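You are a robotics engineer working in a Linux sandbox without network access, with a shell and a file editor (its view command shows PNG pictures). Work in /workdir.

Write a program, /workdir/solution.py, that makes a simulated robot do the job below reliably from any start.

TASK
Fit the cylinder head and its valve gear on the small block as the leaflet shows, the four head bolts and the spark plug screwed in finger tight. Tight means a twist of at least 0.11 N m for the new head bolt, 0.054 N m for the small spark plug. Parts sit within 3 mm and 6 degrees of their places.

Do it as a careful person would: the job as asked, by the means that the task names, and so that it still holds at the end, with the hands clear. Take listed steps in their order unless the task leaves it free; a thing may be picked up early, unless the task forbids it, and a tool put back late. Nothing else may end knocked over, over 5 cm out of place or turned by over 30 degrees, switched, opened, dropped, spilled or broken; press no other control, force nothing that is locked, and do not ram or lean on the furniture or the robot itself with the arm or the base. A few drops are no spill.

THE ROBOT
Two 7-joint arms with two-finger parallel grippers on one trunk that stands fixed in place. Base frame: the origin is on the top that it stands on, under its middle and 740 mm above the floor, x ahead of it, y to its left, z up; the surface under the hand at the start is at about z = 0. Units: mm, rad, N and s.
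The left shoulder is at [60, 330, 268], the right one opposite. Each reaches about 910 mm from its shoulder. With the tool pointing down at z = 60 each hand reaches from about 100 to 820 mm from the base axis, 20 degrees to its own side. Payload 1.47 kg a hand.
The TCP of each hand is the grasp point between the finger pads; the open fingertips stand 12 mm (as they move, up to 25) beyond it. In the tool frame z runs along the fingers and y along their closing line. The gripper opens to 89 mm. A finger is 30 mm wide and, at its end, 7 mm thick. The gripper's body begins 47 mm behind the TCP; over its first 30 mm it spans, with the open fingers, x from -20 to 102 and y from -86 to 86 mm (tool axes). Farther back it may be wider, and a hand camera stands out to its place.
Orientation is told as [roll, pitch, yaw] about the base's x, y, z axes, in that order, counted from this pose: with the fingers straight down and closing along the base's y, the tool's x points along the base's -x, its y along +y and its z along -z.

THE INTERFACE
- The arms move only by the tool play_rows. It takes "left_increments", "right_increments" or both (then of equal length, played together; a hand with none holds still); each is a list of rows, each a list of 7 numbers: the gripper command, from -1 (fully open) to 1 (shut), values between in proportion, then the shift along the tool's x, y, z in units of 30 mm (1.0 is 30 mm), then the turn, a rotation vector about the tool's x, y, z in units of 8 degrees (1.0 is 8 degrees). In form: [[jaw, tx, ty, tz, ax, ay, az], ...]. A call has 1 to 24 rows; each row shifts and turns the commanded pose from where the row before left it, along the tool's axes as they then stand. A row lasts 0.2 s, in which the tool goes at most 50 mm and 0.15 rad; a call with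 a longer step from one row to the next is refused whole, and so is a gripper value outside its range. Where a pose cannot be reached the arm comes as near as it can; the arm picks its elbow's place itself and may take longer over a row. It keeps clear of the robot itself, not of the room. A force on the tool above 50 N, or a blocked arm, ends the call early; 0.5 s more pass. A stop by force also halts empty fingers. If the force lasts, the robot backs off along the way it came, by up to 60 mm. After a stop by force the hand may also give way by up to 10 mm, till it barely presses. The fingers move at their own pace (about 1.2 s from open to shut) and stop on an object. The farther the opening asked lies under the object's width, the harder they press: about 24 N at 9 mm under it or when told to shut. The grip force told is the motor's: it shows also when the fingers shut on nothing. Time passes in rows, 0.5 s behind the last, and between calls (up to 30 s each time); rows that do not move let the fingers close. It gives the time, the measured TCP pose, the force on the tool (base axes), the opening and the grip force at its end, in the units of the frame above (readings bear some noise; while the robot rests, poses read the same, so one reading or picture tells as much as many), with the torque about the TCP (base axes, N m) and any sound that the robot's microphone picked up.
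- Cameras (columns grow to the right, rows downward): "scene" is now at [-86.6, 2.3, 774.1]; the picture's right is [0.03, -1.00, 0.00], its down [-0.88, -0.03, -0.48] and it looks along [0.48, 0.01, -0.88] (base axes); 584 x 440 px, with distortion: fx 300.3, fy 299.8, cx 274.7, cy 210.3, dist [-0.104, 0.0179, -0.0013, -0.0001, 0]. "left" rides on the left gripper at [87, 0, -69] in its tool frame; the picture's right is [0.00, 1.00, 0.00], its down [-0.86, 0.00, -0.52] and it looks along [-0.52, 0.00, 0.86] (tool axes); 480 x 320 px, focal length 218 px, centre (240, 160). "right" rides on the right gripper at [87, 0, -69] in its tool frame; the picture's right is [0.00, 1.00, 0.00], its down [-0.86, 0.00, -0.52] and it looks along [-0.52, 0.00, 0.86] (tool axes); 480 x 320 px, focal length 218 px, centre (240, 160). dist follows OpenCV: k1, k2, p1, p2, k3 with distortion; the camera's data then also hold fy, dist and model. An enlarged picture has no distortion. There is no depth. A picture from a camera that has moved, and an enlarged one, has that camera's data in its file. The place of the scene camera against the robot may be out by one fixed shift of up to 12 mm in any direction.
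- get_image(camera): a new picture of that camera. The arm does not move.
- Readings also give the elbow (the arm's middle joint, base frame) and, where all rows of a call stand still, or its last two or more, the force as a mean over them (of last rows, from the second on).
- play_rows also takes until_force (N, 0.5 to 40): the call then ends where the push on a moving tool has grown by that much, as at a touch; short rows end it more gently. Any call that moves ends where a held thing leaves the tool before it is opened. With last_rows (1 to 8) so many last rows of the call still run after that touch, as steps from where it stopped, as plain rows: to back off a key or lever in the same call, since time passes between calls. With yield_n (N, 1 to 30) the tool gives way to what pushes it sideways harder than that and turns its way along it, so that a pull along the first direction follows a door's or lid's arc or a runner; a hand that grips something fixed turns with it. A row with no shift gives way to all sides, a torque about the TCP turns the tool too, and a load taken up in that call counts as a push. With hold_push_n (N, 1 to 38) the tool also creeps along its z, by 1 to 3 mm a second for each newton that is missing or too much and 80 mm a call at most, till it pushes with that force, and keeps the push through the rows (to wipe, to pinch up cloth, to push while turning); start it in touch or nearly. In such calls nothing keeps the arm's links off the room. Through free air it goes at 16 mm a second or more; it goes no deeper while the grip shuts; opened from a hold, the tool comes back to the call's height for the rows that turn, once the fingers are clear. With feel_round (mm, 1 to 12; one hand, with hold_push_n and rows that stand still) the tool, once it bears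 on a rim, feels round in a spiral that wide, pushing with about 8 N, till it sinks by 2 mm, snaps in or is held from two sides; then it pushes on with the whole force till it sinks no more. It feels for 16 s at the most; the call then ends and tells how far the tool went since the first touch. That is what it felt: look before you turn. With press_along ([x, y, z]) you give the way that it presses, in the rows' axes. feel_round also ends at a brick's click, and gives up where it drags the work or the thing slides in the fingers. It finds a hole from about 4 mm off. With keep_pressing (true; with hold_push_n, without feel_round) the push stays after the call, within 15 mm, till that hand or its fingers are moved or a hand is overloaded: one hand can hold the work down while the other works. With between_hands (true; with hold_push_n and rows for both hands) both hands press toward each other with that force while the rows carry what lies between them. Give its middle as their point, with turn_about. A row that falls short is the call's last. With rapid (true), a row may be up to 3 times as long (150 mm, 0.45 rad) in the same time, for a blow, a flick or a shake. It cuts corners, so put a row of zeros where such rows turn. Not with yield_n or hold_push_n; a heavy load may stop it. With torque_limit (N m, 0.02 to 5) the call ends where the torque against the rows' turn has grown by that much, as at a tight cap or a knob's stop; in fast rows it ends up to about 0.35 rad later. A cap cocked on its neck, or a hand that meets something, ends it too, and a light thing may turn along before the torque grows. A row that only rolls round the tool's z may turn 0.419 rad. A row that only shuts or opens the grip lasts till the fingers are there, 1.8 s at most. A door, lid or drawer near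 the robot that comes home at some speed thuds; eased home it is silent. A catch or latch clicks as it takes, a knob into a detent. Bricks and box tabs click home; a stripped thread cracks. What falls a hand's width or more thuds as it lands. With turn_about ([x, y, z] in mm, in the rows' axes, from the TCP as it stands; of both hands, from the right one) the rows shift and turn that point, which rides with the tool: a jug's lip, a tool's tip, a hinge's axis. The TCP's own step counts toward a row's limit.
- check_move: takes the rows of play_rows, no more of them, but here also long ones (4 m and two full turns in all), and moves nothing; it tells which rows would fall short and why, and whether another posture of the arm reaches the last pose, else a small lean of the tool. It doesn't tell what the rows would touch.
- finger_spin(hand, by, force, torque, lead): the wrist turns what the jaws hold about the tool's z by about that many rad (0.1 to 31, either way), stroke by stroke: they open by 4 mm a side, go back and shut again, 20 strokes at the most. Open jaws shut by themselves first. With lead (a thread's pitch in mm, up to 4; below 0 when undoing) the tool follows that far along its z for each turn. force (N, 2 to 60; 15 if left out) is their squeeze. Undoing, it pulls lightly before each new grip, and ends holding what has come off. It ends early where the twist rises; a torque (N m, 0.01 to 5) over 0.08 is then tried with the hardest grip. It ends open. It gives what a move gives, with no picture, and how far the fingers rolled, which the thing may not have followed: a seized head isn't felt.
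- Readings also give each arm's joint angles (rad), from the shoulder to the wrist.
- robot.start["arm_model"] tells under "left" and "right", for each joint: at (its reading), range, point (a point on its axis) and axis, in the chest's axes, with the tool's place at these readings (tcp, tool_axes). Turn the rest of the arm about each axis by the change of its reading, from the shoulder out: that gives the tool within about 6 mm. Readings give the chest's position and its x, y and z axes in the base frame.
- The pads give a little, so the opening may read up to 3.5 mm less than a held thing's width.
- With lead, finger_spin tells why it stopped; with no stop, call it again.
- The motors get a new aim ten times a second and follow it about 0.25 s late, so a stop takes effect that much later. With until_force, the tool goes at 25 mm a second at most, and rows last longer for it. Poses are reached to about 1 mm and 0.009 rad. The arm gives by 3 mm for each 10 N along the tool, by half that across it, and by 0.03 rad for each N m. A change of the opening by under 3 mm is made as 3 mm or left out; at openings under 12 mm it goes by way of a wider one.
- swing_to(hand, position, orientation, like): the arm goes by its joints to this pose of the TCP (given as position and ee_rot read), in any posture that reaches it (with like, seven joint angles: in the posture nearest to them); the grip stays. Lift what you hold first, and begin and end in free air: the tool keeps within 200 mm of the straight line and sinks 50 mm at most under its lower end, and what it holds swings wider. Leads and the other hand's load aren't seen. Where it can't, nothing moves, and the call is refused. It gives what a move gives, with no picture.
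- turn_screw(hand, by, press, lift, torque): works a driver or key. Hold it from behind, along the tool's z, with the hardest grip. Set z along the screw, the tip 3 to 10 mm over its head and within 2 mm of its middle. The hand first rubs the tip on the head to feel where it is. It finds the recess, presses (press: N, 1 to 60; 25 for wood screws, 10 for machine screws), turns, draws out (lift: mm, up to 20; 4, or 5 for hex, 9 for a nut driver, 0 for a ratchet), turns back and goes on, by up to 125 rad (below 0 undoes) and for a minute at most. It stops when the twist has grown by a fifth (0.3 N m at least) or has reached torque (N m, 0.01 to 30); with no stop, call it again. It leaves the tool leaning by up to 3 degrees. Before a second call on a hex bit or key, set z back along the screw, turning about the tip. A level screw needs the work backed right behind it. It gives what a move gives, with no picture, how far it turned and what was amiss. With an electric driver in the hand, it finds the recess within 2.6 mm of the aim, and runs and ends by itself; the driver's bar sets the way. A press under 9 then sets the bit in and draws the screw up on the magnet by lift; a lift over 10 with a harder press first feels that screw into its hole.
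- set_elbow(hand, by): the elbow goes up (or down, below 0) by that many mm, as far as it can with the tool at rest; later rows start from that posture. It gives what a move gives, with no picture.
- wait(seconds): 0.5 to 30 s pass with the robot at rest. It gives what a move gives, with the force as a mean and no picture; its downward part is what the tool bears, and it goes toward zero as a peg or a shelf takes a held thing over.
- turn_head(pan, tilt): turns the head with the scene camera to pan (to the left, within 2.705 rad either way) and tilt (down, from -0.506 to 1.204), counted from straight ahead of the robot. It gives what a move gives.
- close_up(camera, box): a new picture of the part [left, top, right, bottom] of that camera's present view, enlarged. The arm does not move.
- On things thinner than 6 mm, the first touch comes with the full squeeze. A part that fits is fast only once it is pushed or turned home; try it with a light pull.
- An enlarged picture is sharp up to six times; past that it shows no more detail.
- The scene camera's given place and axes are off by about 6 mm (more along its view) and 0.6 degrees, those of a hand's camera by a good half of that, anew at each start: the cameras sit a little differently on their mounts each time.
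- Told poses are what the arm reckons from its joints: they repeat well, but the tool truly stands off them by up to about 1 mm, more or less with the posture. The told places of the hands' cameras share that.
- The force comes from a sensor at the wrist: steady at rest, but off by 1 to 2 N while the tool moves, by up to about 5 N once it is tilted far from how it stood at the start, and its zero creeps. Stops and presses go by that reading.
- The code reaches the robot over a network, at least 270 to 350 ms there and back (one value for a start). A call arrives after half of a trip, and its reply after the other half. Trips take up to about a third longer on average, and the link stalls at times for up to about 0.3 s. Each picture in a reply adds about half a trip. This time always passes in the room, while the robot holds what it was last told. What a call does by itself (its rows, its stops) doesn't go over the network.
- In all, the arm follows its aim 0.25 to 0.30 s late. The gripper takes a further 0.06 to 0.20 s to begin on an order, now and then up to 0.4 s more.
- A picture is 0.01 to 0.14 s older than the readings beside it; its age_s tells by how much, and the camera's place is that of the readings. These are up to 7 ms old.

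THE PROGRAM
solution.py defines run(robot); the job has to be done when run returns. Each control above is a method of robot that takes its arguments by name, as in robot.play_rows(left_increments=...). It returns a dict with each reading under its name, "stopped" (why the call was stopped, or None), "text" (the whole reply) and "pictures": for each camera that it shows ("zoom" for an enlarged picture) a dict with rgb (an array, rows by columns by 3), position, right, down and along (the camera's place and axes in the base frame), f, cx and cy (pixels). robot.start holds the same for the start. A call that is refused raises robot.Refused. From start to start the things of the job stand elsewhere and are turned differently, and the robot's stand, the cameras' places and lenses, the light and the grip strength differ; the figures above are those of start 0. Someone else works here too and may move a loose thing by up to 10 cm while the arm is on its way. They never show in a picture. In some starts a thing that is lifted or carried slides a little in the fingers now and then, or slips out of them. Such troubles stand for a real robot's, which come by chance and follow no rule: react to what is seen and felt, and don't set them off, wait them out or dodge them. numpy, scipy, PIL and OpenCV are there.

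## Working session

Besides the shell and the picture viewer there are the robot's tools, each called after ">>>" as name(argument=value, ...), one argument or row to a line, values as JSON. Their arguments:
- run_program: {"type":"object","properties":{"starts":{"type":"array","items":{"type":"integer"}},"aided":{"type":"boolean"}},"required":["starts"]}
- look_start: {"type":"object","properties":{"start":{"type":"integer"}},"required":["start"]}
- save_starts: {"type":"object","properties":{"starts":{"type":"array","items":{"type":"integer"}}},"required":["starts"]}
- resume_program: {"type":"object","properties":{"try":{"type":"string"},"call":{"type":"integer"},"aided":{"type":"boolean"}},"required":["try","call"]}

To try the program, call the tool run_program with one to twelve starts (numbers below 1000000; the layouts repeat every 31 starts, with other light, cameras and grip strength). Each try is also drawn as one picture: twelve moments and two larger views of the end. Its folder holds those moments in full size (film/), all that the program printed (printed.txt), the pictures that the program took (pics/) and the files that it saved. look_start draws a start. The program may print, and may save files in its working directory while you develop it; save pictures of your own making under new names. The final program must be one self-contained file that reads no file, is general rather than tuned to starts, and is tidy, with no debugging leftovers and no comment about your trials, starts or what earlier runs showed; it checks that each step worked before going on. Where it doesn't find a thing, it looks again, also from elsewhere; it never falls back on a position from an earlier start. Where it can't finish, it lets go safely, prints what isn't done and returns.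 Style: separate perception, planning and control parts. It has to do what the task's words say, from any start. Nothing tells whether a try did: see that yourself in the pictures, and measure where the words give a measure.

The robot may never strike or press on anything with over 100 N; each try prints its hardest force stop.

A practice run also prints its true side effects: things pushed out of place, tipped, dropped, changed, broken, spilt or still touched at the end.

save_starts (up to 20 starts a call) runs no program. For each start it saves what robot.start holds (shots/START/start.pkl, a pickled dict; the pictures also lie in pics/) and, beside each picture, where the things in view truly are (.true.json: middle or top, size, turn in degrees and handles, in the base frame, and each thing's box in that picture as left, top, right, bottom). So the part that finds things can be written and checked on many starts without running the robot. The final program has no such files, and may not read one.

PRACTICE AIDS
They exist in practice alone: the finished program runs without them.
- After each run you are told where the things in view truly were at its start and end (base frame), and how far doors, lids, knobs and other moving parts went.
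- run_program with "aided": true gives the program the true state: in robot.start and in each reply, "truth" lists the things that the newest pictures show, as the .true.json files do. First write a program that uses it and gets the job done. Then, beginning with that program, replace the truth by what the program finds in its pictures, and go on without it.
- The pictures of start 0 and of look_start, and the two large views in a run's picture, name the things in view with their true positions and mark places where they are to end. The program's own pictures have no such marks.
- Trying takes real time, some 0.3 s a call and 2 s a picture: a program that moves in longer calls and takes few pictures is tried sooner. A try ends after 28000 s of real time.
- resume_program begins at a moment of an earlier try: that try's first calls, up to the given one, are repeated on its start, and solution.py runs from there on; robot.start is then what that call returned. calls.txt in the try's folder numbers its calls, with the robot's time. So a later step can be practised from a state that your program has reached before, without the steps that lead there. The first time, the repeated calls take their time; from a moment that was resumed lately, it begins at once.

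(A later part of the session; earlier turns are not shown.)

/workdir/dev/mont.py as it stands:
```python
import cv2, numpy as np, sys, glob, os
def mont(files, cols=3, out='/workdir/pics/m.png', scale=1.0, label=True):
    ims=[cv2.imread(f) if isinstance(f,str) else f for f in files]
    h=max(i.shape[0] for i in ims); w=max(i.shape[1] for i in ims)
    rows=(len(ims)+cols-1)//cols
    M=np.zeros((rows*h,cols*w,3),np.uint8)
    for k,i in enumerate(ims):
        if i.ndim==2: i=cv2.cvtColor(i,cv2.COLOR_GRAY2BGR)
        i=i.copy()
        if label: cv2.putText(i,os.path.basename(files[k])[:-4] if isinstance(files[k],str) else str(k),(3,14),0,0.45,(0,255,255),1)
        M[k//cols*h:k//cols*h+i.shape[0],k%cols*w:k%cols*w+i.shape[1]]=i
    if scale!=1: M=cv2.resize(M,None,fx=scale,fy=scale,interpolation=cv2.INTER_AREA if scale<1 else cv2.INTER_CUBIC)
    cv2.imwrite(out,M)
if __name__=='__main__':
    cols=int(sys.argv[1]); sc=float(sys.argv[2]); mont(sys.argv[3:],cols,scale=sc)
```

```bash
cd /workdir; cat src/f_job.py; cat dev/data.py dev/x_log.py
```

```text
# ----------------------------------------------------------------------------------------------
# The job
# ----------------------------------------------------------------------------------------------

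class Setback(Exception):
    """A try at a step went wrong; another one may succeed."""


class GiveUp(Exception):
    """The job cannot be finished."""


class Job:
    TRIES = 7
    HOVER = 30.0

    def __init__(self, robot):
        readings = dict(robot.start)
        self.arms = {side: Arm(robot, side, readings) for side in SIDE_SIGN}
        self.arm = None         # the arm that is out; the other one is parked
        self.blocks = {}        # the block's pose as each arm reckons it
        self.scene = Scene()
        self.held = None        # the part in the hand, in the tool's frame

    # Getting about

    def path(self, goal, start=None, held=None):
        arm = self.arm
        twist = arm.twist if start is None else wrist_twist(arm.side, start)
        return route(self.scene, arm.side, start or arm.aim, twist, goal, bulk(arm.width, held or self.held))

    def travel(self, goal):
        if not self.arm.move(*self.path(goal)):
            raise Setback(f'the {self.arm.side} arm did not get through')

    def park(self):
        arm = self.arm
        if arm and not arm.move(*self.path(park_pose(arm.side))):
            arm.rise(60)
            arm.swing(park_pose(arm.side))
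        self.arm = None

    def use(self, side):
        if self.arm is not self.arms[side]:
            self.park()
            self.arm = self.arms[side]
        if side in self.blocks:
            self.scene.see_block_at(self.blocks[side])

    # Looking

    def sweep_bench(self, again):
        views = []
        for side in sorted(self.arms, key=lambda side: self.arms[side] is not self.arm):
            self.use(side)
            own = []
            for tool in survey_poses(side, again):
                if self.arm.move(*self.path(tool)):
                    own += self.arm.overview()
            if self.arm.camera.wood is None:
                self.arm.camera.wood = bench_hue(own)
            views += own
        return views

    def calibrate(self, side):
        self.use(side)
        deck = self.scene.block.pose(BLOCK.edges[:, 0])
        views = []
        for tool in calibration_poses(self.scene, side):
            path = self.path(tool)
            if self.arm.can_reach(path) and self.arm.move(*path):
                views += self.arm.pictures_of(deck, 12)
        block = calibrate(self.arm.camera, views, self.scene.block)
        if block is None:
            raise GiveUp(f'the {side} camera does not see the block well')
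        self.blocks[side] = block.pose

    def get_bearings(self):
        scene = self.scene
        for arm in self.arms.values():
            arm.move(Pose((min(arm.aim.p[0], 380), arm.aim.p[1], 400), arm.aim.R))
            arm.swing(park_pose(arm.side))
        for again in (False, True):
            if scene.block is None:
                scene.views += self.sweep_bench(again)
                scene.find_block()
        if scene.block is None:
            raise GiveUp('the block is not in sight')
        scene.map_heights()
        for side in sorted(self.arms, key=lambda side: self.arms[side] is not self.arm):
            self.calibrate(side)
        scene.see_block_at(self.blocks[self.arm.side])
        scene.find_missing(scene.views)
        scene.map_heights()

    def look_at(self, part, yaw, margin=12, height=None):
        """Goes above a part and takes pictures of it."""
        corners = part.pose(part.kind.corners)
        top = np.array([*part.middle[:2], corners[:, 2].max()])
        height = height or 140 + 0.5 * part.kind.radius
        for tool in islice(viewpoints(self.scene, self.arm.side, top, yaw, self.arm.width, height), 8):
            path = self.path(tool)
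            if self.arm.can_reach(path) and self.arm.move(*path):
                return self.arm.pictures_of(corners, margin)
        raise Setback(f'no view of the {part.kind.name}')

    def sight(self, part, views, reach, **options):
        """Updates a part's pose from views of it; tells whether they show it."""
        others = self.scene.besides(part)
        score, seen = locate(part, views, others, reach, 30 if part.period == 60 else 6, **options)
        if score > convincing(part.kind):
            part.pose = seen.pose
        return score > convincing(part.kind)

    def seek(self, kind, near):
        """Looks for the missing parts of a kind: round where one was, then all over the bench."""
        scene = self.scene
        if near is not None:
            for turn in (0, 90):
                yaw = bearing(near - SHOULDER[self.arm.side]) + 180 + turn
                tool = next(viewpoints(scene, self.arm.side, near * [1, 1, 0], yaw, self.arm.width, 340, 20), None)
                if scene.missing(kind) and tool is not None and self.arm.move(*self.path(tool)):
                    scene.find_missing(self.arm.overview(), [kind])
        for again in (False, True):
            if not any(part.kind is kind for part in scene.loose):
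                scene.find_missing(self.sweep_bench(again), [kind])

    # Handling

    def seat_pose(self, step, seat):
        base = self.scene.block if step.base is BLOCK else self.scene.fitted_one(step.base)
        return base.pose @ seat

    def choose(self, step, seat, parts, failed):
        """The best way to move one of the parts that the arm says it can go."""
        active = self.arm and self.arm.side
        refused = []
        for way in transfers(self.scene, step, parts, self.seat_pose(step, seat), active, failed):
            if len(refused) > 25:
                break
            if any(way.side == other.side and way.part is other.part and np.linalg.norm(way.pick.turn_to(other.pick)) < 8
                   and np.linalg.norm(way.turn.turn_to(other.turn)) < 8 for other in refused):
                continue
            self.use(way.side)
            place = self.seat_pose(step, seat) @ way.turn @ way.grasp.tool
            above, entry = way.pick.shifted(self.lift_for(way.part) * Z), place.shifted((step.entry + 4) * Z)
            held = Part(way.part.kind, way.grasp.tool.inverse())
            self.scene.loose.remove(way.part)
            onward = self.path(entry, above, held)
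            self.scene.loose.append(way.part)
            if self.arm.can_reach(self.path(above) + [way.pick]) and self.arm.can_reach(self.path(above) + onward + [place]):
                return way
            refused.append(way)
        raise Setback(f'no way to take the {step.kind.name}')

    def lift_for(self, part):
        return self.HOVER + (part.kind.stand if part.on_stand else 0) * (part.kind in (BOLT, PLUG))

    def find_close(self, part, yaw):
        views = self.look_at(part, yaw)
        if not self.sight(part, views, 8):
            self.scene.loose.remove(part)
            self.seek(part.kind, part.middle)
            raise Setback(f'the {part.kind.name} is not where it was')
        return views

    def pick(self, way):
        arm, part, grasp = self.arm, way.part, way.grasp
        arm.grip(grasp.opening)
        views = self.find_close(part, way.pick.yaw)
        self.travel(way.pick.shifted(self.HOVER * Z))
        views += arm.pictures_of(part.pose(part.kind.corners), 8)
        self.note('hover', part=part, views=views)
        arm.settle(way.pick.shifted(self.HOVER * Z))
        if not arm.move(way.pick, step=10, until_force=6):
            arm.rise(self.HOVER)
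            raise Setback(f'the fingers met something by the {part.kind.name}')
        arm.settle(way.pick)
        arm.grip(0)
        if abs(arm.width - grasp.width) > 3.5:
            arm.grip(grasp.opening)
            arm.rise(self.HOVER)
            raise Setback(f'the fingers missed the {part.kind.name}')
        planned = grasp.tool.inverse()
        actual = arm.pose.inverse() @ part.pose
        self.held = Part(part.kind, planned.shifted((actual(grasp.tips) - planned(grasp.tips)) * [1, 0, 1]))
        self.note('gripped', part=part, views=self.pictures_of_held())
        lift = self.lift_for(part)
        self.scene.loose.remove(part)
        if not arm.rise(lift, step=12):
            raise Setback(f'the {part.kind.name} did not come up')
        self.note('lifted', part=self.held.moved(arm.pose), views=self.pictures_of_held())

    def pictures_of_held(self):
        return self.arm.pictures_of(self.held.moved(self.arm.pose).pose(self.held.kind.corners), 6)

    def seat(self, step, goal, gap):
        """Lowers the held part from its entry until it bears. Tells whether it is down at the goal."""
        arm = self.arm
        for _ in range(4):
            before = arm.pose.p[2]
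            arm.press(step.push, 1.2 + (before - goal.p[2]) / 14)
            self.note('pressed', left=arm.pose.p[2] - goal.p[2] - gap, aside=(arm.pose.p - goal.p)[:2])
            if before - arm.pose.p[2] < 0.4 or arm.pose.p[2] < goal.p[2] + gap + 0.6:
                break
        return arm.pose.p[2] < goal.p[2] + gap + 1.5

    def place(self, step, seat, way):
        arm = self.arm
        goal = self.seat_pose(step, seat) @ way.turn @ self.held.pose.inverse()
        entry = goal.shifted((step.entry + 4) * Z)
        self.travel(entry)
        self.note('entry', part=self.held.moved(arm.pose), views=self.pictures_of_held())
        arm.settle(entry)
        seated = self.seat(step, goal, way.grasp.gap)
        if not seated:
            arm.press(step.push + 4, 2, feel_round=3)
            seated = self.seat(step, goal, way.grasp.gap)
        part = Part(step.kind, (arm.pose @ self.held.pose).shifted(-way.grasp.gap * Z))
        arm.grip(way.grasp.width + 7)
        self.held = None
        arm.rise(self.HOVER, step=12)
        self.scene.fitted.append(part)
        return part

    def inspect(self, step, seat, part):
        """Looks whether a part that was let go lies on its seat."""
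        scene = self.scene
        views = self.arm.pictures_of(part.pose(part.kind.corners), 10)
        base = scene.block if step.base is BLOCK else scene.fitted_one(HEAD)
        top = self.look_at(base if step.base is HEAD else Part(GASKET, base.pose.shifted(DECK * Z)), self.arm.pose.yaw, height=190)
        if step.base is HEAD:
            self.sight(base, top, 3)
        top += self.arm.pictures_of(part.pose(part.kind.corners), 10) if part.kind.radius < 50 else []
        seen = self.sight(part, top, 4)
        self.note('placed', part=part, views=top + views, seen=seen, off=self.seat_pose(step, seat).inverse() @ part.pose)

    def fit(self, step, seat):
        failed = []
        for _ in range(self.TRIES):
            way = None
            try:
                if not any(part.kind is step.kind for part in self.scene.loose):
                    self.seek(step.kind, None)
                way = self.choose(step, seat, [part for part in self.scene.loose if part.kind is step.kind], failed)
                self.note('way', way=way)
                self.pick(way)
                part = self.place(step, seat, way)
                self.inspect(step, seat, part)
                return part
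            except Setback as setback:
                print(f'Trying again: {setback}.')
                failed += [way] if way else []
                if self.held:
                    raise GiveUp(setback)
        raise GiveUp(f'the {step.kind.name} is not fitted')

    def tighten(self, step, part):
        arm = self.arm
        plain = bearing(part.pose.p - SHOULDER[arm.side]) + 180
        yaw = plain + wrap(part.pose.yaw + 30 - plain, 60)
        width, tips = (14, 79.8) if part.kind is BOLT else (10, 54)
        tool = Pose.tool(part.pose.p + (tips + fingertip(width)) * Z, yaw)
        arm.grip(width + 8)
        self.travel(tool.shifted(self.HOVER * Z))
        arm.settle(tool.shifted(self.HOVER * Z))
        arm.move(tool, step=10, until_force=6)
        arm.settle(tool)
        for _ in range(3):
            reply = arm.spin(31, step.torque)
            self.note('spun', reply=reply, sunk=tool.p[2] - arm.pose.p[2])
            if reply['stopped']:
                break
        part.pose = part.pose.shifted(-step.thread * Z)
        arm.rise(self.HOVER + 10, step=12)

    def note(self, what, **facts):
        pass

    def do(self):
        self.get_bearings()
        for step in STEPS:
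            parts = [self.fit(step, seat) for seat in step.seats]
            for part in parts if step.thread else ():
                self.tighten(step, part)
        self.park()


def run(robot):
    job = Job(robot)
    try:
        job.do()
    except GiveUp as reason:
        print(f'Not finished: {reason}.')
import sys,pickle,glob,os,importlib.util,time,numpy as np,cv2
sys.path.insert(0,'/workdir/dev')
from mont import mont
def build(tail=None,out='/workdir/dev/S.py'):
    src=''.join(open(f).read() for f in sorted(glob.glob('/workdir/src/*.py')))
    if tail: src+=open(tail).read()
    open(out,'w').write(src)
if __name__=='__main__':
    build(sys.argv[1] if len(sys.argv)>1 else None,'/workdir/solution.py'); sys.exit()
build()
import S
np.set_printoptions(precision=2,suppress=True,linewidth=160)
def mkviews(d,cams):
    out=[]; H,W=d['rgb'].shape[:2]; R=d['told']['R']
    for r in range(0,H,320):
        for c in range(0,W,480):
            v=S.View(dict(rgb=np.ascontiguousarray(d['rgb'][r:r+320,c:c+480]),f=d['f'],cx=d['centre'][0]+.5-c,cy=d['centre'][1]+.5-r,position=d['told']['p'],right=R[:,0],down=R[:,1],along=R[:,2]),cams[d['side']],S.Part(S.fingers(89),S.Pose(**d['tool'])))
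            v.side=d['side']; out.append(v)
    return out
def load(start):
    f=sorted(glob.glob(f'/workdir/runs/01[89]_start{start}/data.pkl'))[-1]; d=pickle.load(open(f,'rb'))
    cams={s:S.Camera() for s in ('left','right')}
    for k in ('views','cal'): d[k]=[v for x in d[k] for v in mkviews(x,cams)]
    for s in cams: cams[s].wood=S.bench_hue([v for v in d['views'] if v.side==s])
    d['cams']=cams; d['dir']=os.path.dirname(f); return d
def bgr(v): return np.ascontiguousarray(v.rgb[:,:,::-1])
def overlay(v,part,others=(),size=300,margin=1.25):
    c=v.project(part.middle); r=part.kind.radius*v.scale(part.middle)*margin; k=size/2/r
    M=np.array([[k,0,size/2-k*c[0]],[0,k,size/2-k*c[1]]]); im=cv2.warpAffine(bgr(v),M,(size,size),flags=cv2.INTER_CUBIC)
    _,px,_,_=S.visible_edges(part,v,others)
    for p in px@M[:,:2].T+M[:,2]: cv2.circle(im,tuple(int(x) for x in np.round(p*8)),7,(0,255,0),-1,cv2.LINE_AA,3)
    return im
TR={0:(335,-20),1:(335,-20),2:(335,180),3:(335,30),4:(285,-70),5:(235,230),6:(285,130),7:(285,230),8:(335,-20),9:(285,130),10:(335,-220),11:(335,-120)}
NAMES={'head':'cylinder head','gasket':'head gasket','camshaft':'short camshaft','cap':'camshaft cap','bolt':'head bolt','plug':'spark plug','washer':'head washer','tappet':'tappet','spring':'valve spring','dowel':'head dowel'}
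def calibrated(s):
    d=load(s); b=S.Part(S.BLOCK,S.Pose.level([*TR[s],0],-90))
    for side,cam in d['cams'].items():
        vs=[v for v in d['cal'] if v.side==side][:6]+[v for v in d['views'] if v.side==side and v.shows(b.pose([0,0,80]),10)]
        r=S.calibrate(cam,vs,b)
        if r is None: print('nocal',s,side); cam.mount=S.Pose()
    d['block']=b; return d
KINDS={k.name:k for k in (S.BLOCK,*S.LOOSE_KINDS)}
def mkpart(t): return S.Part(KINDS[t[0]],S.Pose(t[1],t[2]))
def mkv(d):
    R=d['told']['R']; return S.View(dict(rgb=d['rgb'],f=d['f'],cx=d['centre'][0]+.5,cy=d['centre'][1]+.5,position=d['told']['p'],right=R[:,0],down=R[:,1],along=R[:,2]),S.Camera(S.Pose(**d['mount']),d['wood']),S.Part(S.fingers(d['width']),S.Pose(**d['hand'])))
def log(run):
    L=pickle.load(open(glob.glob(f'/workdir/runs/{run}*/log.pkl')[0],'rb'))
    for r in L:
        if 'views' in r: r['views']=[mkv(v) for v in r['views']]
        if 'part' in r: r['part']=mkpart(r['part']); r['others']=[mkpart(o) for o in r['others']]
    return L


import pickle as _pk, time as _tm, traceback as _tb
_LOG=[]; _T0=_tm.time(); _out=open('log.txt','w')
np.set_printoptions(precision=2,suppress=True,linewidth=200)
def _dv(v): return dict(rgb=v.rgb,f=v.f,centre=v.centre,told=v.told.__dict__,mount=v.camera.mount.__dict__,wood=v.camera.wood,hand=v.hand.pose.__dict__,width=round(2*v.hand.kind.solids[1].low[1]),cam=id(v.camera))
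def _dp(p): return (p.kind.name,p.pose.p.copy(),p.pose.R.copy())
_NAMES={'head':'cylinder head','gasket':'head gasket','camshaft':'short camshaft','cap':'camshaft cap','bolt':'head bolt','plug':'spark plug','washer':'head washer','tappet':'tappet','spring':'valve spring','dowel':'head dowel'}
def _note(self,what,**f):
    rd=self.arms['left'].readings; s=f"{rd['clock']:6.0f} {_tm.time()-_T0:4.0f} {what:8s}"; rec=dict(what=what,clock=rd['clock'],side=self.arm and self.arm.side)
    if 'part' in f:
        p=f['part']; s+=f" {p.kind.name} {p.middle.round(1)} w{self.arm.width:.1f}"; rec['part']=_dp(p); rec['others']=[_dp(o) for o in self.scene.besides(p)]
        tr=[t for t in rd.get('truth',[]) if _NAMES.get(p.kind.name,'?') in t['name']]
        if tr:
            t=min(tr,key=lambda t:np.linalg.norm(t['centre']-p.middle)); rec['truth']=t
            s+=f" true{(t['centre']-p.middle).round(1)} t{t['tilt']}"
    for k,v in f.items():
        if k=='views': rec['views']=[_dv(x) for x in v]
        elif k=='way': s+=f" {v.part.kind.name} {v.side} cost{v.cost:.0f} yaw{v.pick.yaw:.0f} tw{wrist_twist(v.side,v.pick):.0f} tilt{v.pick.tilt:.0f} g{v.grasp.tool.p.round()} open{v.grasp.opening}"
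        elif k=='reply': s+=' '+str(v['stopped'])+' | '+' '.join(l for l in v['text'].split('\n') if any(w in l for w in ('roll','stroke','twist','sound','stop')))[:400]
        elif isinstance(v,Pose): s+=f" {k}{v.p.round(1)} yaw{v.yaw:.1f}"
        elif k!='part': s+=f" {k}={np.round(v,2) if not isinstance(v,(str,bool)) else v}"
    _LOG.append(rec); print(s,file=_out,flush=True)
Job.note=_note
_run=run
def run(robot):
    try: _run(robot)
    except Exception: print(_tb.format_exc()[-900:])
    _pk.dump(_LOG,open('log.pkl','wb'))
```

```bash
cd /workdir; cat dev/t16.py; cat dev/t18.py; cat dev/t13.py; cat dev/t9.py; ls runs; cat runs/020_start0/log.txt | cut -c1-200 | head -150
```

```text
from data import *
from S import X,Y,Z,Rod,ring,line,Kind,Part,Pose,rotation
def lobe(x0,x1,ang,rb,dn,rn):
    d=rotation(X,ang)@Z; e=np.cross(X,d); s=(rb-rn)/dn; c=np.sqrt(1-s*s); edges=[]
    for x in (x0,x1):
        b=ring(x*X,rb,X); edges.append(b[(b[:,0]@d)<s*rb]); n=ring(x*X+dn*d,rn,X); edges.append(n[((n[:,0]-dn*d)@d)>s*rn])
        for sg in (-1,1):
            nv=s*d+sg*c*e; edges.append(line(x*X+rb*nv,x*X+dn*d+rn*nv))
    return [Rod(rb,x0,x1,X),Rod(rn,x0,x1,X,dn*d),Rod((rb+rn)/2,x0,x1,X,dn/2*d,plain=False)],edges
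P=dict(rj=8,rs=6.5,rc=10.3,rb=8.3,dn=7,rn=4.5,a1=-50,a2=50,l1=-16.5,l2=-6,l3=12,l4=22,c0=-46.5,c1=-25,c2=-23.5,c3=29,c4=31,c5=52,R=22,s1=-49)
def kind(p):
    s1,e1=lobe(p['l1'],p['l2'],p['a1'],p['rb'],p['dn'],p['rn']); s2,e2=lobe(p['l3'],p['l4'],p['a2'],p['rb'],p['dn'],p['rn'])
    steps=[(p['rj'],p['c0'],p['c1']),(p['rs'],p['c2'],p['l1']),(p['rs'],p['l2'],p['l3']),(p['rs'],p['l4'],p['c3']),(p['rj'],p['c4'],p['c5'])]
    col=[(p['s1'],p['c0']),(p['c1'],p['c2']),(p['c3'],p['c4']),(p['c5'],55)]
    return Kind('camshaft',1,'steel',[Rod(*s,X) for s in steps]+[Rod(p['rc'],*c,X,plain=False) for c in col]+s1+s2+[Rod(p['R'],-55,p['s1'],X,plain=False)],
      [ring(x*X,p['R'],X) for x in (-55,p['s1'])]+[ring(x*X,p['rc'],X) for x in (p['c0'],p['c1'],p['c2'],p['c3'],p['c4'],p['c5'],55)]+e1+e2,period=360)
if __name__=='__main__':
  G=[]
  for run,roll in (('020',8),('021_start2',0),('021_start3',170)):
    L=[r for r in log(run) if 'views' in r and r['part'].kind.name=='camshaft']
    vs=[v for r in L if r['what'] in('study','hover') for v in r['views']]
    r=[r for r in L if r['what']=='hover'][0]; G.append([r['part'].pose,vs,[],run])
    r=[r for r in L if r['what']=='placed'][0]; G.append([r['part'].pose,r['views'],r['others'],run+'p'])
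  K=kind(P)
  for g in G:
    fr=S.freedoms_of([3*X,3*Y,2*Z],[3*Z,2*g[0].R[:,1]])
    g[0]=S.refine(Part(S.CAMSHAFT,g[0]),g[1],g[2],fr,(3,2,1.6,1,.6)).pose
  # each lobe's angle on its own
  for g in G:
    out=[]
    for x0,x1 in ((P['l1'],P['l2']),(P['l3'],P['l4'])):
        sc=[]
        for a in range(-180,180,10):
            s,e=lobe(x0,x1,a,P['rb'],P['dn'],P['rn']); k=Kind('l',1,'',s,e,period=360)
            sc.append(S.agreement(Part(k,g[0]),g[1],g[2],blur=.3)[0])
        sc=np.array(sc); o=np.argsort(-sc)[:3]; out.append([(int(-180+10*i),round(sc[i],2)) for i in o])
    print(g[3],g[0].p,out)
  pickle.dump([(g[0].p,g[0].R) for g in G],open('/tmp/camG.pkl','wb'))
from t16 import *
P.update({'rc': 9.7, 'rb': 8.8, 'dn': 7.7, 'rn': 5.0, 'a1': -45.0, 'a2': 45, 'l1': -16.2, 'l2': -5.8, 'l3': 11.8, 'l4': 22.2, 'c0': -45, 'c1': -25.2, 'c2': -23.1, 'c3': 29.1, 'c4': 31.3, 'c5': 51.1, 'R': 22.6})
G=[]
for run,rolls in (('020',dict(hover=-7.3,gripped=-8,lifted=-8,entry=-8,placed=-11)),('021_start2',dict(study=0,hover=0,gripped=0,lifted=0,entry=0,placed=-3)),('021_start3',dict(study=-169,hover=-169,gripped=-170,lifted=-170,entry=-171,placed=180))):
    for r in log(run):
        if 'views' in r and r['part'].kind.name=='camshaft' and r['what'] in rolls:
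            for v in r['views']: G.append([r['part'].pose@Pose(R=rotation(X,rolls[r['what']])),v,r['others'] if r['what'] in('placed','entry') else [],run+r['what']])
def lobes(p):
    s1,e1=lobe(p['l1'],p['l2'],p['a1'],p['rb'],p['dn'],p['rn']); s2,e2=lobe(p['l3'],p['l4'],p['a2'],p['rb'],p['dn'],p['rn'])
    return Kind('l',1,'',s1+s2+[Rod(6.5,-23,29,X,plain=False)],e1+e2,period=360)
def total(p,blur):
    K=lobes(p); return np.mean([S.agreement(Part(K,g[0]),[g[1]],g[2],blur=blur)[0] for g in G])
for it,blur in enumerate((.35,.25,.2)):
    K=kind(P)
    for g in G:
        fr=S.freedoms_of([3*X,3*Y,2*Z],[3*Z,1*g[0].R[:,1]])
        g[0]=S.refine(Part(K,g[0]),[g[1]],g[2],fr,(2.5,1.6,1,.6) if it==0 else (.6,)).pose
    best=total(P,blur)
    for k in ('a1','a2','rb','dn','rn','dn','a1','a2','l1','l2','l3','l4'):
        st=(2 if k[0]=='a' else .2)*blur/.25
        for sg in (1,-1):
            while True:
                q=dict(P); q[k]+=sg*st
                if k=='rn': q['dn']-=sg*st
                t=total(q,blur)
                if t>best+1e-4: best=t; P.update(q)
                else: break
    print(round(best,3),{k:round(v,1) for k,v in P.items()},flush=True)
K=lobes(P); A=np.arange(-180,180,3)
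for g in G:
    sc=np.array([S.agreement(Part(K,g[0]@Pose(R=rotation(X,a))),[g[1]],g[2],blur=.25)[0] for a in A])
    far=np.abs(A)>20
    print(f'{g[3]:22s} best {A[sc.argmax()]:4d} {sc.max():.2f}  far {A[far][sc[far].argmax()]:4d} {sc[far].max():.2f}')
import sys; sys.path.insert(0,'/workdir/dev')
from data import *
from S import *
for s in map(int,sys.argv[1:]):
    d=calibrated(s); sc=Scene(); sc.views=d['views']; t=time.time(); sc.find_block(); sc.map_heights(); print(time.time()-t)
    for side in SIDE_SIGN: print(side,[(p.p.round(),round(wrist_twist(side,p))) for p in calibration_poses(sc,side)])
    sc.find_missing(sc.views); sc.map_heights(); print(time.time()-t,len(sc.loose))
    H=np.max([l*(r<0) for l,r in zip(LEVELS,sc.reliefs)],0); cv2.imwrite('/workdir/pics/m.png',cv2.applyColorMap((np.sqrt(H/280)*255).astype(np.uint8).T[::-1,::-1].T.T if 0 else (np.sqrt(H/280)*255).astype(np.uint8).T[::-1,::-1].copy(),cv2.COLORMAP_TURBO))
    for step in STEPS:
        for seat in step.seats:
            t=time.time(); base=sc.block if step.base is BLOCK else sc.fitted_one(HEAD)
            ws=transfers(sc,[p for p in sc.loose if p.kind is step.kind],base.pose@seat,'left',[]); w=ws[0]
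            pl=base.pose@seat@w.turn@w.grasp.tool
            print(step.kind.name,w.side,round(w.cost),w.grasp.tool.p.round(),w.grasp.opening,'pick',round(w.pick.yaw),round(crowding(sc,w.pick,w.grasp.opening,[w.part])),'place',round(pl.yaw),round(crowding(sc,pl.shifted((w.grasp.gap+.5)*Z),w.grasp.width+6,[w.part])),f'{time.time()-t:.1f}s')
            sc.loose.remove(w.part); sc.fitted.append(Part(step.kind,base.pose@seat@w.turn))
import sys; sys.path.insert(0,'/workdir/dev')
from data import *
ims=[]; maps=[]
for s in map(int,sys.argv[1:]):
    d=calibrated(s); known=[d['block']]; t=time.time(); line=f'{s}:'; cl=S.find_clutter(d['views'])
    maps.append((np.dstack([cl,1-S.material_map(d['views'],'bare',3),0*cl]).transpose(1,0,2)[::-1,::-1]*255).astype(np.uint8)[::2,::2])
    for kind in S.LOOSE_KINDS:
        r=S.search(kind,d['views'],known,cl)
        tr=[np.array(x['centre']) for x in d['truth'] if NAMES[kind.name] in x['name']]
        line+=f' {kind.name[:4]}'
        for sc,p in r[:kind.count]:
            e=min([S.apart(p.middle,c) for c in tr],default=-1) if len(tr)>=kind.count else 0; line+=f' {sc*100:.0f}'+(f'(!{e:.0f})' if e>3 else '')
            known.append(p)
            if e>3 or sc<.5: ims.append(overlay(max(S.best_views(d['views'],p),key=lambda v:v.shows(p.middle,p.kind.radius/2)),p,size=200,margin=1.3))
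        if len(r)>kind.count: line+=f' /{r[kind.count][0]*100:.0f}'
        if len(r)<kind.count: line+=' MISSING'
    print(line,f'{time.time()-t:.0f}s')
if ims: mont(ims[:28],7)
mont(maps,4,out='/workdir/pics/n.png')
002_start2
003_start0
004_start0
005_start0
006_start0
007_start0
008_start0
009_start0
010_start0
011_start0
012_start0
013_start0
014_start0
015_start0
017_start12
018_start0
018_start1
019_start10
019_start11
019_start2
019_start3
019_start4
019_start5
019_start6
019_start7
019_start8
019_start9
020_start0
021_start1
021_start2
021_start3
021_start4
021_start5
021_start6
021_start7
021_start9
   129   89 way      dowel left cost2 yaw105 tw-5 tilt0 g[ 0.  0. 39.] open22
   169   92 hover    dowel [207.9 -68.2  12. ] w22.3 true[0.1 0.2 0. ] t0
   174   94 gripped  dowel [207.9 -68.2  12. ] w9.9 true[0.1 0.2 0. ] t0
   176   95 lifted   dowel [208.4 -68.4  42.1] w9.9 true[-0.4  0.4 -0.1] t0
   179   97 entry    dowel [371.1  24.3  96.3] w9.9 true[-1.1  0.7 -0.3] t0
   183   99 pressed  left=0.2 aside=[0.43 0.06]
   190  101 placed   dowel [370.   25.   80.2] w16.7 true[-0.   0.  -0.2] t0 seen=True off[-0.2  0.2  0.2] yaw119.9
   190  103 way      dowel left cost316 yaw180 tw44 tilt0 g[11. -0. 39.] open22
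   199  106 hover    dowel [386.7   3.3  18. ] w22.0 true[0.3 0.7 2. ] t0
   210  110 gripped  dowel [386.7   3.3  18. ] w9.9 true[ 0.3 -0.3  2. ] t1
   212  111 lifted   dowel [386.    3.5  48. ] w9.9 true[ 1.  -0.5  1. ] t1
   215  113 entry    dowel [299.9 -44.2  95.8] w9.9 true[ 0.1 -0.8  1.2] t1
   222  116 pressed  left=8.0 aside=[-0.04  0.05]
   225  117 pressed  left=1.2 aside=[-0.04  0.15]
   227  118 pressed  left=-1.6 aside=[-0.04  0.45]
   233  121 placed   dowel [299.2 -44.3  78.5] w16.7 true[0.8 0.3 1.5] t0 seen=True off[ 0.  -0.8 -1.5] yaw30.2
   233  122 way      gasket left cost10 yaw79 tw-73 tilt0 g[  0. -33.  22.] open35
   241  125 hover    gasket [378.4 168.7  15. ] w34.7 true[0.6 0.3 0. ] t0
   248  128 gripped  gasket [378.4 168.7  15. ] w23.2 true[-0.4  0.3  0. ] t0
   250  129 lifted   gasket [378.4 169.3  44.9] w23.2 true[-0.4 -0.3  0.1] t0
   254  132 entry    gasket [334.5 -20.5  97.8] w23.2 true[-0.5  0.5 -0.8] t0
   258  134 pressed  left=0.6 aside=[ 0.47 -0.15]
   261  135 pressed  left=0.6 aside=[ 0.47 -0.15]
   266  138 placed   gasket [334.4 -21.2  81.6] w30.4 true[-0.4  0.2 -0.6] t0 seen=True off[ 1.  -0.5  0.6] yaw-0.6
   273  141 way      head right cost8 yaw-145 tw-40 tilt0 g[ 0.  0. 47.] open42
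   290  149 hover    head [203.7 218.1  23. ] w42.5 true[-0.7 -0.1  0. ] t0
   295  151 gripped  head [203.7 218.1  23. ] w30.7 true[-0.7 -0.1  0. ] t0
   297  153 lifted   head [203.1 217.7  52.7] w30.7 true[-0.1  0.3  0.3] t0
   300  156 entry    head [334.3 -20.6 119. ] w30.7 true[-0.3 -0.4  0. ] t0
   307  169 pressed  left=-0.5 aside=[0.43 0.87]
   313  178 placed   head [335.  -18.4 104.5] w36.9 true[ 0.  -0.6  0.5] t0 seen=True off[-1.6 -0.  -0.5] yaw-0.1
   313  180 way      spring right cost13 yaw-90 tw41 tilt0 g[-0. -5. 41.] open29
   321  182 hover    spring [ 233.7 -125.9   11. ] w28.8 true[ 0.3 -0.1  0. ] t0
   328  185 gripped  spring [ 233.7 -125.9   11. ] w16.7 true[ 0.3 -0.1  0. ] t0
   331  186 lifted   spring [ 233.9 -126.1   41.3] w16.7 true[ 0.1  0.1 -0.3] t0
   334  188 entry    spring [334.9  -4.5 127. ] w16.7 true[ 0.1 -0.5 -0. ] t0
   339  191 pressed  left=1.97 aside=[-0.27 -0.15]
   341  200 pressed  left=1.17 aside=[0.03 0.15]
   343  212 pressed  left=1.17 aside=[0.13 0.15]
   348  223 placed   spring [335.4  -4.1 105.7] w23.9 true[-0.4 -0.9 -0.7] t0 seen=True off[-0.6 -0.   1.1] yaw89.7
   348  225 way      spring right cost13 yaw90 tw-83 tilt0 g[-0. -5. 41.] open29
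   361  228 hover    spring [ 477.5 -379.    11. ] w28.8 true[0.5 0.  0. ] t0
   366  229 gripped  spring [ 477.5 -379.    11. ] w16.7 true[0.5 0.  0. ] t0
   368  231 lifted   spring [ 477.4 -379.8   41.2] w16.7 true[ 0.6 -0.2 -0.2] t0
   376  234 entry    spring [336.5 -32.1 127.6] w16.4 true[-0.5  0.1  0.4] t1
   382  239 pressed  left=4.44 aside=[0.52 0.38]
   385  250 pressed  left=4.24 aside=[0.42 0.18]
   395  318 pressed  left=1.94 aside=[ 0.12 -1.92]
   401  334 placed   spring [335.8 -32.7 106.3] w23.9 true[ 0.2 -1.3 -1.3] t0 seen=True off[-1.   0.2  1.9] yaw-90.4
   401  336 way      tappet right cost6 yaw180 tw2 tilt0 g[-5.  0. 37.] open34
   411  338 hover    tappet [ 353.1 -341.4    8.2] w34.1 true[-0.1 -0.6 -0.2] t0
   416  340 gripped  tappet [ 353.1 -341.4    8.2] w21.7 true[-0.1  0.4 -0.2] t0
   418  341 lifted   tappet [ 353.1 -341.3   38.7] w21.7 true[-0.1  0.3 -0.7] t0
   423  344 entry    tappet [335.1  -4.7 127.8] w21.7 true[-0.1 -1.3  0.2] t0
   429  355 pressed  left=0.17 aside=[ 0.16 -0.14]
   435  364 placed   tappet [335.8  -6.1 109.8] w28.5 true[0.2 0.1 0.2] t0 seen=True off[0.2 0.1 0.1] yaw-179.9
   435  365 way      tappet right cost6 yaw165 tw7 tilt0 g[ 5. -1. 37.] open34
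   445  368 hover    tappet [ 297.2 -426.9    8.2] w33.5 true[-0.2 -0.1 -0.2] t0
   452  370 gripped  tappet [ 297.2 -426.9    8.2] w21.7 true[-0.2 -0.1 -0.2] t0
   454  371 lifted   tappet [ 297.2 -426.3   38.5] w21.7 true[-0.2  0.3 -0.5] t0
   458  374 entry    tappet [335.1 -34.  129.7] w21.7 true[-0.1 -0.   0.3] t1
   463  386 pressed  left=0.84 aside=[ 0.58 -0.2 ]
   465  401 pressed  left=0.84 aside=[ 0.58 -0.2 ]
   471  411 placed   tappet [335.7 -33.6 110.4] w28.8 true[ 0.3 -0.4 -0.4] t0 seen=True off[0.1 0.1 0.8] yaw-165.1
   477  413 way      camshaft left cost10 yaw-88 tw61 tilt7 g[-52.   0.  37.] open18
   486  416 hover    camshaft [311.7 454.1  16.6] w18.3 true[ 0.3 -0.1  0.4] t10
   492  418 gripped  camshaft [311.7 454.1  16.6] w5.9 true[-0.7 -0.1  0.4] t11
   494  419 lifted   camshaft [310.7 454.4  46.4] w5.9 true[ 0.3 -0.4 -0.4] t11
   499  421 entry    camshaft [335.7 -17.2 143.8] w5.9 true[ 0.3  0.2 -0.8] t8
   506  429 pressed  left=1.36 aside=[0.24 0.24]
   508  438 pressed  left=1.36 aside=[0.34 0.14]
   514  445 placed   camshaft [336.2 -16.8 128.2] w12.7 true[-0.2 -0.2 -1.2] t11 seen=True off[-0.3  0.2  1.7] yaw0.2
   514  445 way      cap left cost0 yaw159 tw-17 tilt0 g[ 0.  0. 25.] open68
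   523  448 hover    cap [410.4 307.    7. ] w68.5 true[ 0.6 -0.   0. ] t0
   530  450 gripped  cap [410.4 307.    7. ] w56.1 true[ 0.6 -0.   0. ] t0
   532  452 lifted   cap [410.5 307.5  37. ] w56.1 true[ 0.5 -0.5 -0. ] t0
   536  454 entry    cap [335.1  17.6 148.4] w56.1 true[-0.1  0.4 -0.4] t0
   541  460 pressed  left=0.15 aside=[ 0.38 -0.7 ]
   546  467 placed   cap [335.8  17.3 134.8] w63.5 true[ 0.2 -0.3  0.2] t0 seen=True off[0.3 0.5 0.1] yaw179.8
   556  471 way      cap left cost1061 yaw171 tw4 tilt0 g[ 4.  0. 25.] open68
   566  474 hover    cap [493.9 224.9   7. ] w68.5 true[ 0.1  0.1 -0. ] t0
   574  476 gripped  cap [493.9 224.9   7. ] w56.1 true[ 0.1  0.1 -0. ] t0
   576  477 lifted   cap [494.2 224.7  37.2] w56.1 true[-0.2  0.3 -0.2] t0
   581  480 entry    cap [336.3 -59.8 148.3] w56.1 true[-0.3  0.8 -2.3] t1
   586  487 pressed  left=1.54 aside=[ 1.14 -0.2 ]
   588  499 pressed  left=1.54 aside=[ 1.14 -0.2 ]
   608  626 pressed  left=-0.06 aside=[0.84 2.4 ]
   613  635 placed   cap [336.1 -56.5 134.3] w63.5 true[-0.1  0.5  0.7] t0 seen=True off[-1.4  1.1 -0. ] yaw-179.9
   613  636 way      washer left cost14 yaw110 tw-7 tilt0 g[ 0.  0. 24.] open30
   623  638 hover    washer [ 354.8 -242.6   15.5] w30.4 true[0.2 0.6 0.5] t0
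   630  640 gripped  washer [ 354.8 -242.6   15.5] w18.0 true[-0.8  0.6  0.5] t0
   632  641 lifted   washer [ 354.7 -242.7   45.5] w18.0 true[-0.7 -0.3 -0.5] t0
   636  643 entry    washer [353.8  18.6 148.8] w18.0 true[0.2 0.4 0.2] t0
   639  650 pressed  left=0.49 aside=[-0.03  0.11]
   644  664 placed   washer [353.8  18.  143.6] w24.8 true[ 0.2 -0.  -0.6] t0 seen=True off[ 0.5 -0.5  0.5] yaw29.8
   644  665 way      washer left cost7 yaw110 tw-7 tilt0 g[ 0.  0. 24.] open30
   653  667 hover    washer [ 339.9 -203.4   15.5] w30.1 true[0.1 0.4 0.5] t0
   663  670 gripped  washer [ 339.9 -203.4   15.5] w18.0 true[-0.9  0.4  0.5] t0
   665  671 lifted   washer [ 340.1 -203.5   45.3] w18.0 true[-0.1  0.5  0.7] t0
   669  672 entry    washer [315.2 -57.4 149.1] w17.7 true[-1.2  0.4 -0.1] t0
   672  678 pressed  left=-0.29 aside=[-0.34  0.11]
   677  686 placed   washer [314.  -58.1 142.6] w25.7 true[-0.   0.1  0.4] t0 seen=True off[ 0.3 -1.7 -0.3] yaw90.0
   677  687 way      washer left cost7 yaw110 tw-8 tilt0 g[ 0.  0. 24.] open30
   687  689 hover    washer [ 325.1 -163.9   15.5] w30.4 true[-0.1 -0.1  0.5] t0
   694  692 gripped  washer [ 325.1 -163.9   15.5] w18.0 true[-0.1 -0.1  0.5] t2
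   696  693 lifted   washer [ 325.1 -163.8   45.6] w18.0 true[-0.1 -0.2  0.4] t2
   700  694 entry    washer [355.7 -57.4 149.2] w18.0 true[-0.7  0.4 -0.2] t2
   703  701 pressed  left=0.49 aside=[ 0.11 -0.12]
   708  707 placed   washer [355.6 -58.2 143.3] w25.1 true[-0.6  0.2 -0.3] t0 seen=True off[ 0.6 -0.   0.5] yaw90.0
   708  708 way      washer left cost17 yaw110 tw-6 tilt0 g[ 0.  0. 24.] open30
   717  710 hover    washer [ 369.5 -281.7   15.5] w30.1 true[-0.5  0.7  0.5] t0
   721  711 gripped  washer [ 369.5 -281.7   15.5] w18.0 true[-0.5 -0.3  0.5] t0
   723  712 lifted   washer [ 369.3 -282.3   46. ] w18.0 true[-0.3  0.3  0. ] t0
   727  714 entry    washer [314.1  18.2 149.4] w18.0 true[-0.1 -0.2  0.6] t0
   731  723 pressed  left=0.81 aside=[-0.14 -0.16]
   733  735 pressed  left=0.81 aside=[-0.04 -0.26]
   738  749 placed   washer [314.2  17.4 144. ] w24.8 true[-0.2  0.6 -1. ] t0 seen=True off[0.5 0.1 0.8] yaw-14.9
   738  750 way      bolt left cost0 yaw120 tw-10 tilt0 g[  0.   0. 102.] open26
   746  752 hover    bolt [ 488.1 -184.3   48.5] w24.8 true[-0.1  0.3  0.5] t0
   756  754 gripped  bolt [ 488.1 -184.3   48.5] w13.9 true[-0.1 -0.7  0.5] t1
   759  755 lifted   bolt [ 487.5 -184.8  120. ] w13.9 true[ 0.5 -0.2  0. ] t1
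   762  757 entry    bolt [354.3  19.  191.3] w13.9 true[-0.3  0.  -0.3] t1
   770  761 pressed  left=25.09 aside=[0.37 0.13]
   774  765 pressed  left=-0.01 aside=[0.57 0.53]
   779  768 placed   bolt [354.9  17.9 122.1] w21.1 true[ 0.1  0.1 -0.1] t0 seen=True off[ 0.7  0.6 -0. ] yaw128.5
   787  769 way      bolt right cost8 yaw176 tw-4 tilt0 g[  0.   0. 102.] open26
   795  772 hover    bolt [ 496.7 -327.8   48.5] w25.7 true[-5.7 95.8  0.5] t0
   802  773 gripped  bolt [ 496.7 -327.8   48.5] w13.9 true[-5.7 95.8  0.5] t0
   804  775 lifted   bolt [ 496.5 -327.6  121.5] w13.9 true[ -5.5  95.6 -72.5] t0
   808  776 entry    bolt [313.3 -57.5 190.6] w13.9 true[ 41.7  75.5 -68.6] t0
   818  782 pressed  left=25.31 aside=[0.18 0.01]
   822  785 pressed  left=-0.19 aside=[ 0.18 -0.19]
   827  788 placed   bolt [315.1 -57.5 121.7] w21.1 true[39.9 75.5  0.3] t0 seen=True off[-0.  -0.4 -0.2] yaw179.8
   827  788 way      bolt right cost0 yaw158 tw-29 tilt0 g[  0.   0. 102.] open26
   836  790 hover    bolt [ 494.1 -279.8   48.5] w26.0 true[-3.1 47.8  0.5] t0
   846  793 gripped  bolt [ 494.1 -279.8   48.5] w13.9 true[-3.1 47.8  0.5] t0
   849  794 lifted   bolt [ 494.2 -279.2  120.6] w13.9 true[ -3.2  47.2 -71.6] t0
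   853  796 entry    bolt [354.3 -56.9 190.6] w13.9 true[  0.7  74.9 -68.6] t0
   860  806 pressed  left=24.39 aside=[ 0.42 -0.14]
   864  811 pressed  left=-0.11 aside=[ 0.02 -0.24]
   870  814 placed   bolt [355.1 -57.6 121.7] w21.1 true[-0.1 75.6  0.3] t0 seen=True off[ 0.3 -0.3 -0.1] yaw179.3
   870  815 way      bolt right cost0 yaw140 tw-53 tilt0 g[  0.   0. 102.] open26
   879  817 hover    bolt [ 490.9 -232.1   48.5] w26.0 true[0.1 0.1 0.5] t0
   887  819 gripped  bolt [ 490.9 -232.1   48.5] w13.9 true[0.1 0.1 0.5] t0
   890  820 lifted   bolt [ 489.9 -232.3  119.7] w13.9 true[0.1 0.3 0.3] t0
   894  822 entry    bolt [314.7  18.7 191.1] w13.9 true[ 40.3  -0.7 -69.1] t0
   900  825 pressed  left=22.51 aside=[ 0.11 -0.04]
   904  827 pressed  left=-0.59 aside=[ 0.31 -0.44]
   909  830 placed   bolt [314.7  18.4 121.6] w21.1 true[ 0.3 -0.4  0.4] t0 seen=True off[-0.1  0.6 -0.6] yaw-171.1
   979  853 spun     None | fingers rolled: 19.373 strokes: 7 sunk=3.03
```

View /workdir/start0/pics/000_scene.png

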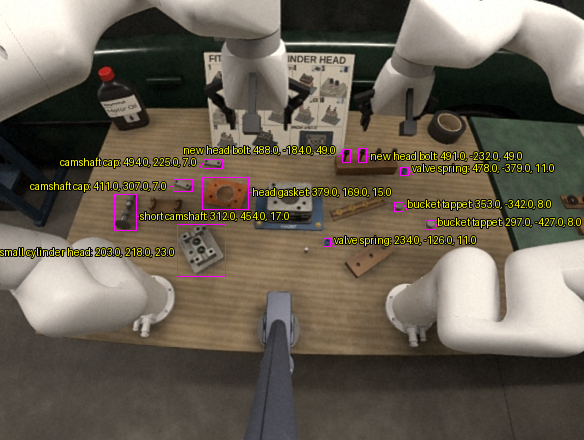

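```bash
cd /workdir; tail -n 14 runs/020_start0/log.txt | cut -c1-420; ls runs/020_start0 | head -20; head -c 1200 runs/020_start0/calls.txt; grep -h "spun" runs/021_start3/log.txt | cut -c1-400; cat dev/x_study.py | head -40; ls shots
```

```text
  1359 1029 spun     None | fingers rolled: 15.708 strokes: 6 sunk=6.83
  1392 1052 spun     the twist at the wrist rose to the torque asked for | fingers rolled: 3.194 strokes: 4 stopped: the twist at the wrist rose to the torque asked for sunk=7.93
  1461 1073 spun     None | fingers rolled: 18.675 strokes: 7 sunk=5.13
  1532 1101 spun     None | fingers rolled: 18.85 strokes: 7 sunk=9.33
  1552 1129 spun     the twist at the wrist rose to the torque asked for | fingers rolled: 0.524 strokes: 2 stopped: the twist at the wrist rose to the torque asked for sunk=9.23
  1561 1133 way      plug left cost8 yaw105 tw0 tilt0 g[ 0.  0. 75.] open22
  1576 1138 hover    plug [ 221.3 -277.8   43. ] w21.1
  1584 1141 gripped  plug [ 221.3 -277.8   43. ] w11.5
  1587 1142 lifted   plug [ 221.4 -277.1   91. ] w11.5
  1591 1144 entry    plug [307.7 -20.  145.1] w11.5
  1594 1147 pressed  left=-3.45 aside=[0.34 0.16]
  1600 1151 placed   plug [307.7 -20.6 131.1] w16.7 seen=True off[ 0.7 -0.1 -3.5] yaw105.7
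  1669 1215 spun     None | fingers rolled: 17.977 strokes: 7 sunk=2.82
  1713 1259 spun     the twist at the wrist rose to the torque asked for | fingers rolled: 7.191 strokes: 5 stopped: the twist at the wrist rose to the torque asked for sunk=4.12
calls.txt
film
film.png
log.pkl
log.txt
pics
printed.txt
solution.py
1 1.1 s play_rows
2 4.7 s swing_to
3 6.2 s play_rows
4 10.1 s swing_to
5 12.8 s play_rows
6 13.1 s close_up
7 13.6 s close_up
8 14.1 s close_up
9 14.6 s close_up
10 17.6 s play_rows
11 17.9 s close_up
12 18.4 s close_up
13 18.9 s close_up
14 19.4 s close_up
15 21.4 s play_rows
16 21.7 s close_up
17 22.2 s close_up
18 22.6 s close_up
19 23.1 s close_up
20 26.7 s play_rows
21 27.1 s close_up
22 27.6 s close_up
23 28.1 s close_up
24 28.5 s close_up
25 31.4 s play_rows
26 31.7 s close_up
27 32.2 s close_up
28 32.7 s close_up
29 33.2 s close_up
30 35.4 s play_rows
31 35.8 s close_up
32 36.2 s close_up
33 36.8 s close_up
34 37.3 s close_up
35 42.0 s play_rows
36 44.7 s play_rows
37 45.1 s close_up
38 45.6 s close_up
39 46.1 s close_up
40 46.6 s close_up
41 49.6 s play_rows
42 49.9 s close_up
43 50.4 s close_up
44 50.9 s close_up
45 51.4 s close_up
46 53.6 s play_rows
47 53.9 s close_up
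48 54.5 s close_up
49 55.0 s close_up
50 55.5 s close_up
51 59.1 s play_rows
52 59.5 s close_up
53 59.9 s close_up
54 60.4 s close_up
55 60.9 s close_up
56 63.7 s play_rows
57 64.1 s close_up
58 64.6 s close_up
59 65.1 s close_up
60 65.6 s close_up
61 67.8 s play_rows
62 68.1 s close_up
63 68.6 s close_up
   980 1866 spun     the jaws are shut, and hold nothing | fingers rolled: 0.0 strokes: 0 stopped: the jaws are shut, and hold nothing sunk=-5.14
  1050 1886 spun     None | fingers rolled: 18.326 strokes: 7 sunk=5.23
  1110 1907 spun     None | fingers rolled: 15.708 strokes: 6 sunk=9.13
  1143 1933 spun     the twist at the wrist rose to the torque asked for | fingers rolled: 3.63 strokes: 4 stopped: the twist at the wrist rose to the torque asked for sunk=10.63
  1212 1974 spun     None | fingers rolled: 18.675 strokes: 7 sunk=3.96
  1283 2020 spun     None | fingers rolled: 18.85 strokes: 7 sunk=8.06
  1349 2091 spun     the twist at the wrist rose to the torque asked for | fingers rolled: 14.661 strokes: 7 stopped: the twist at the wrist rose to the torque asked for sunk=11.76
  1420 2121 spun     None | fingers rolled: 18.5 strokes: 7 sunk=4.54
  1490 2163 spun     None | fingers rolled: 18.85 strokes: 7 sunk=7.84
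  1511 2195 spun     the twist at the wrist rose to the torque asked for | fingers rolled: 0.541 strokes: 2 stopped: the twist at the wrist rose to the torque asked for sunk=8.54
  1688 2352 spun     None | fingers rolled: 18.151 strokes: 7 sunk=1.43
  1732 2411 spun     the twist at the wrist rose to the torque asked for | fingers rolled: 6.772 strokes: 5 stopped: the twist at the wrist rose to the torque asked for sunk=2.93


import pickle as _pk, time as _tm, traceback as _tb
_LOG=[]; _T0=_tm.time(); _out=open('log.txt','w')
np.set_printoptions(precision=2,suppress=True,linewidth=200)
def _dv(v): return dict(rgb=v.rgb,f=v.f,centre=v.centre,told=v.told.__dict__,mount=v.camera.mount.__dict__,wood=v.camera.wood,hand=v.hand.pose.__dict__,width=round(2*v.hand.kind.solids[1].low[1]),cam=id(v.camera))
def _dp(p): return (p.kind.name,p.pose.p.copy(),p.pose.R.copy())
_NAMES={'head':'cylinder head','gasket':'head gasket','camshaft':'short camshaft','cap':'camshaft cap','bolt':'head bolt','plug':'spark plug','washer':'head washer','tappet':'tappet','spring':'valve spring','dowel':'head dowel'}
def _note(self,what,**f):
    rd=self.arms['left'].readings; s=f"{rd['clock']:6.0f} {_tm.time()-_T0:4.0f} {what:8s}"; rec=dict(what=what,clock=rd['clock'],side=self.arm and self.arm.side)
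    if 'part' in f:
        p=f['part']; s+=f" {p.kind.name} {p.middle.round(1)} w{self.arm.width:.1f}"; rec['part']=_dp(p); rec['others']=[_dp(o) for o in self.scene.besides(p)]
        tr=[t for t in rd.get('truth',[]) if _NAMES.get(p.kind.name,'?') in t['name']]
        if tr:
            t=min(tr,key=lambda t:np.linalg.norm(t['centre']-p.middle)); rec['truth']=t
            s+=f" true{(t['centre']-p.middle).round(1)} t{t['tilt']}"
    for k,v in f.items():
        if k=='views': rec['views']=[_dv(x) for x in v]
        elif k=='way': s+=f" {v.part.kind.name} {v.side} cost{v.cost:.0f} yaw{v.pick.yaw:.0f} tw{wrist_twist(v.side,v.pick):.0f} tilt{v.pick.tilt:.0f} g{v.grasp.tool.p.round()} open{v.grasp.opening}"
        elif k=='reply': s+=' '+str(v['stopped'])+' | '+' '.join(l for l in v['text'].split('\n') if any(w in l for w in ('roll','stroke','twist','sound','stop')))[:400]
        elif isinstance(v,Pose): s+=f" {k}{v.p.round(1)} yaw{v.yaw:.1f}"
        elif k!='part': s+=f" {k}={np.round(v,2) if not isinstance(v,(str,bool)) else v}"
    _LOG.append(rec); print(s,file=_out,flush=True)
Job.note=_note
_run=run
def run(robot):
    try: _run(robot)
    except Exception: print(_tb.format_exc()[-900:])
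    _pk.dump(_LOG,open('log.pkl','wb'))
_note0=Job.note
def _note2(self,what,**f):
    _note0(self,what,**f)
    if what=='way' and f['way'].part.kind in (CAMSHAFT,PLUG):
        p=f['way'].part; arm=self.arm; views=[]; c=p.pose(p.kind.corners)
        base=p.pose.yaw if p.pose.tilt<90 else bearing(p.pose.R[:,0])
        for k in range(0,360,60):
            tool=viewpoint(p.middle,base+k+15,130,42)
            if np.isfinite(strain(arm.side,tool)) and self.scene.clearance(tool(hand_points(round(arm.width)))).min()>14:
                path=self.path(tool)
                if arm.can_reach(path) and arm.move(*path): views+=arm.pictures_of(c,5)
0
1
10
11
12
13
14
15
16
17
18
19
2
20
3
4
5
6
7
8
9
```

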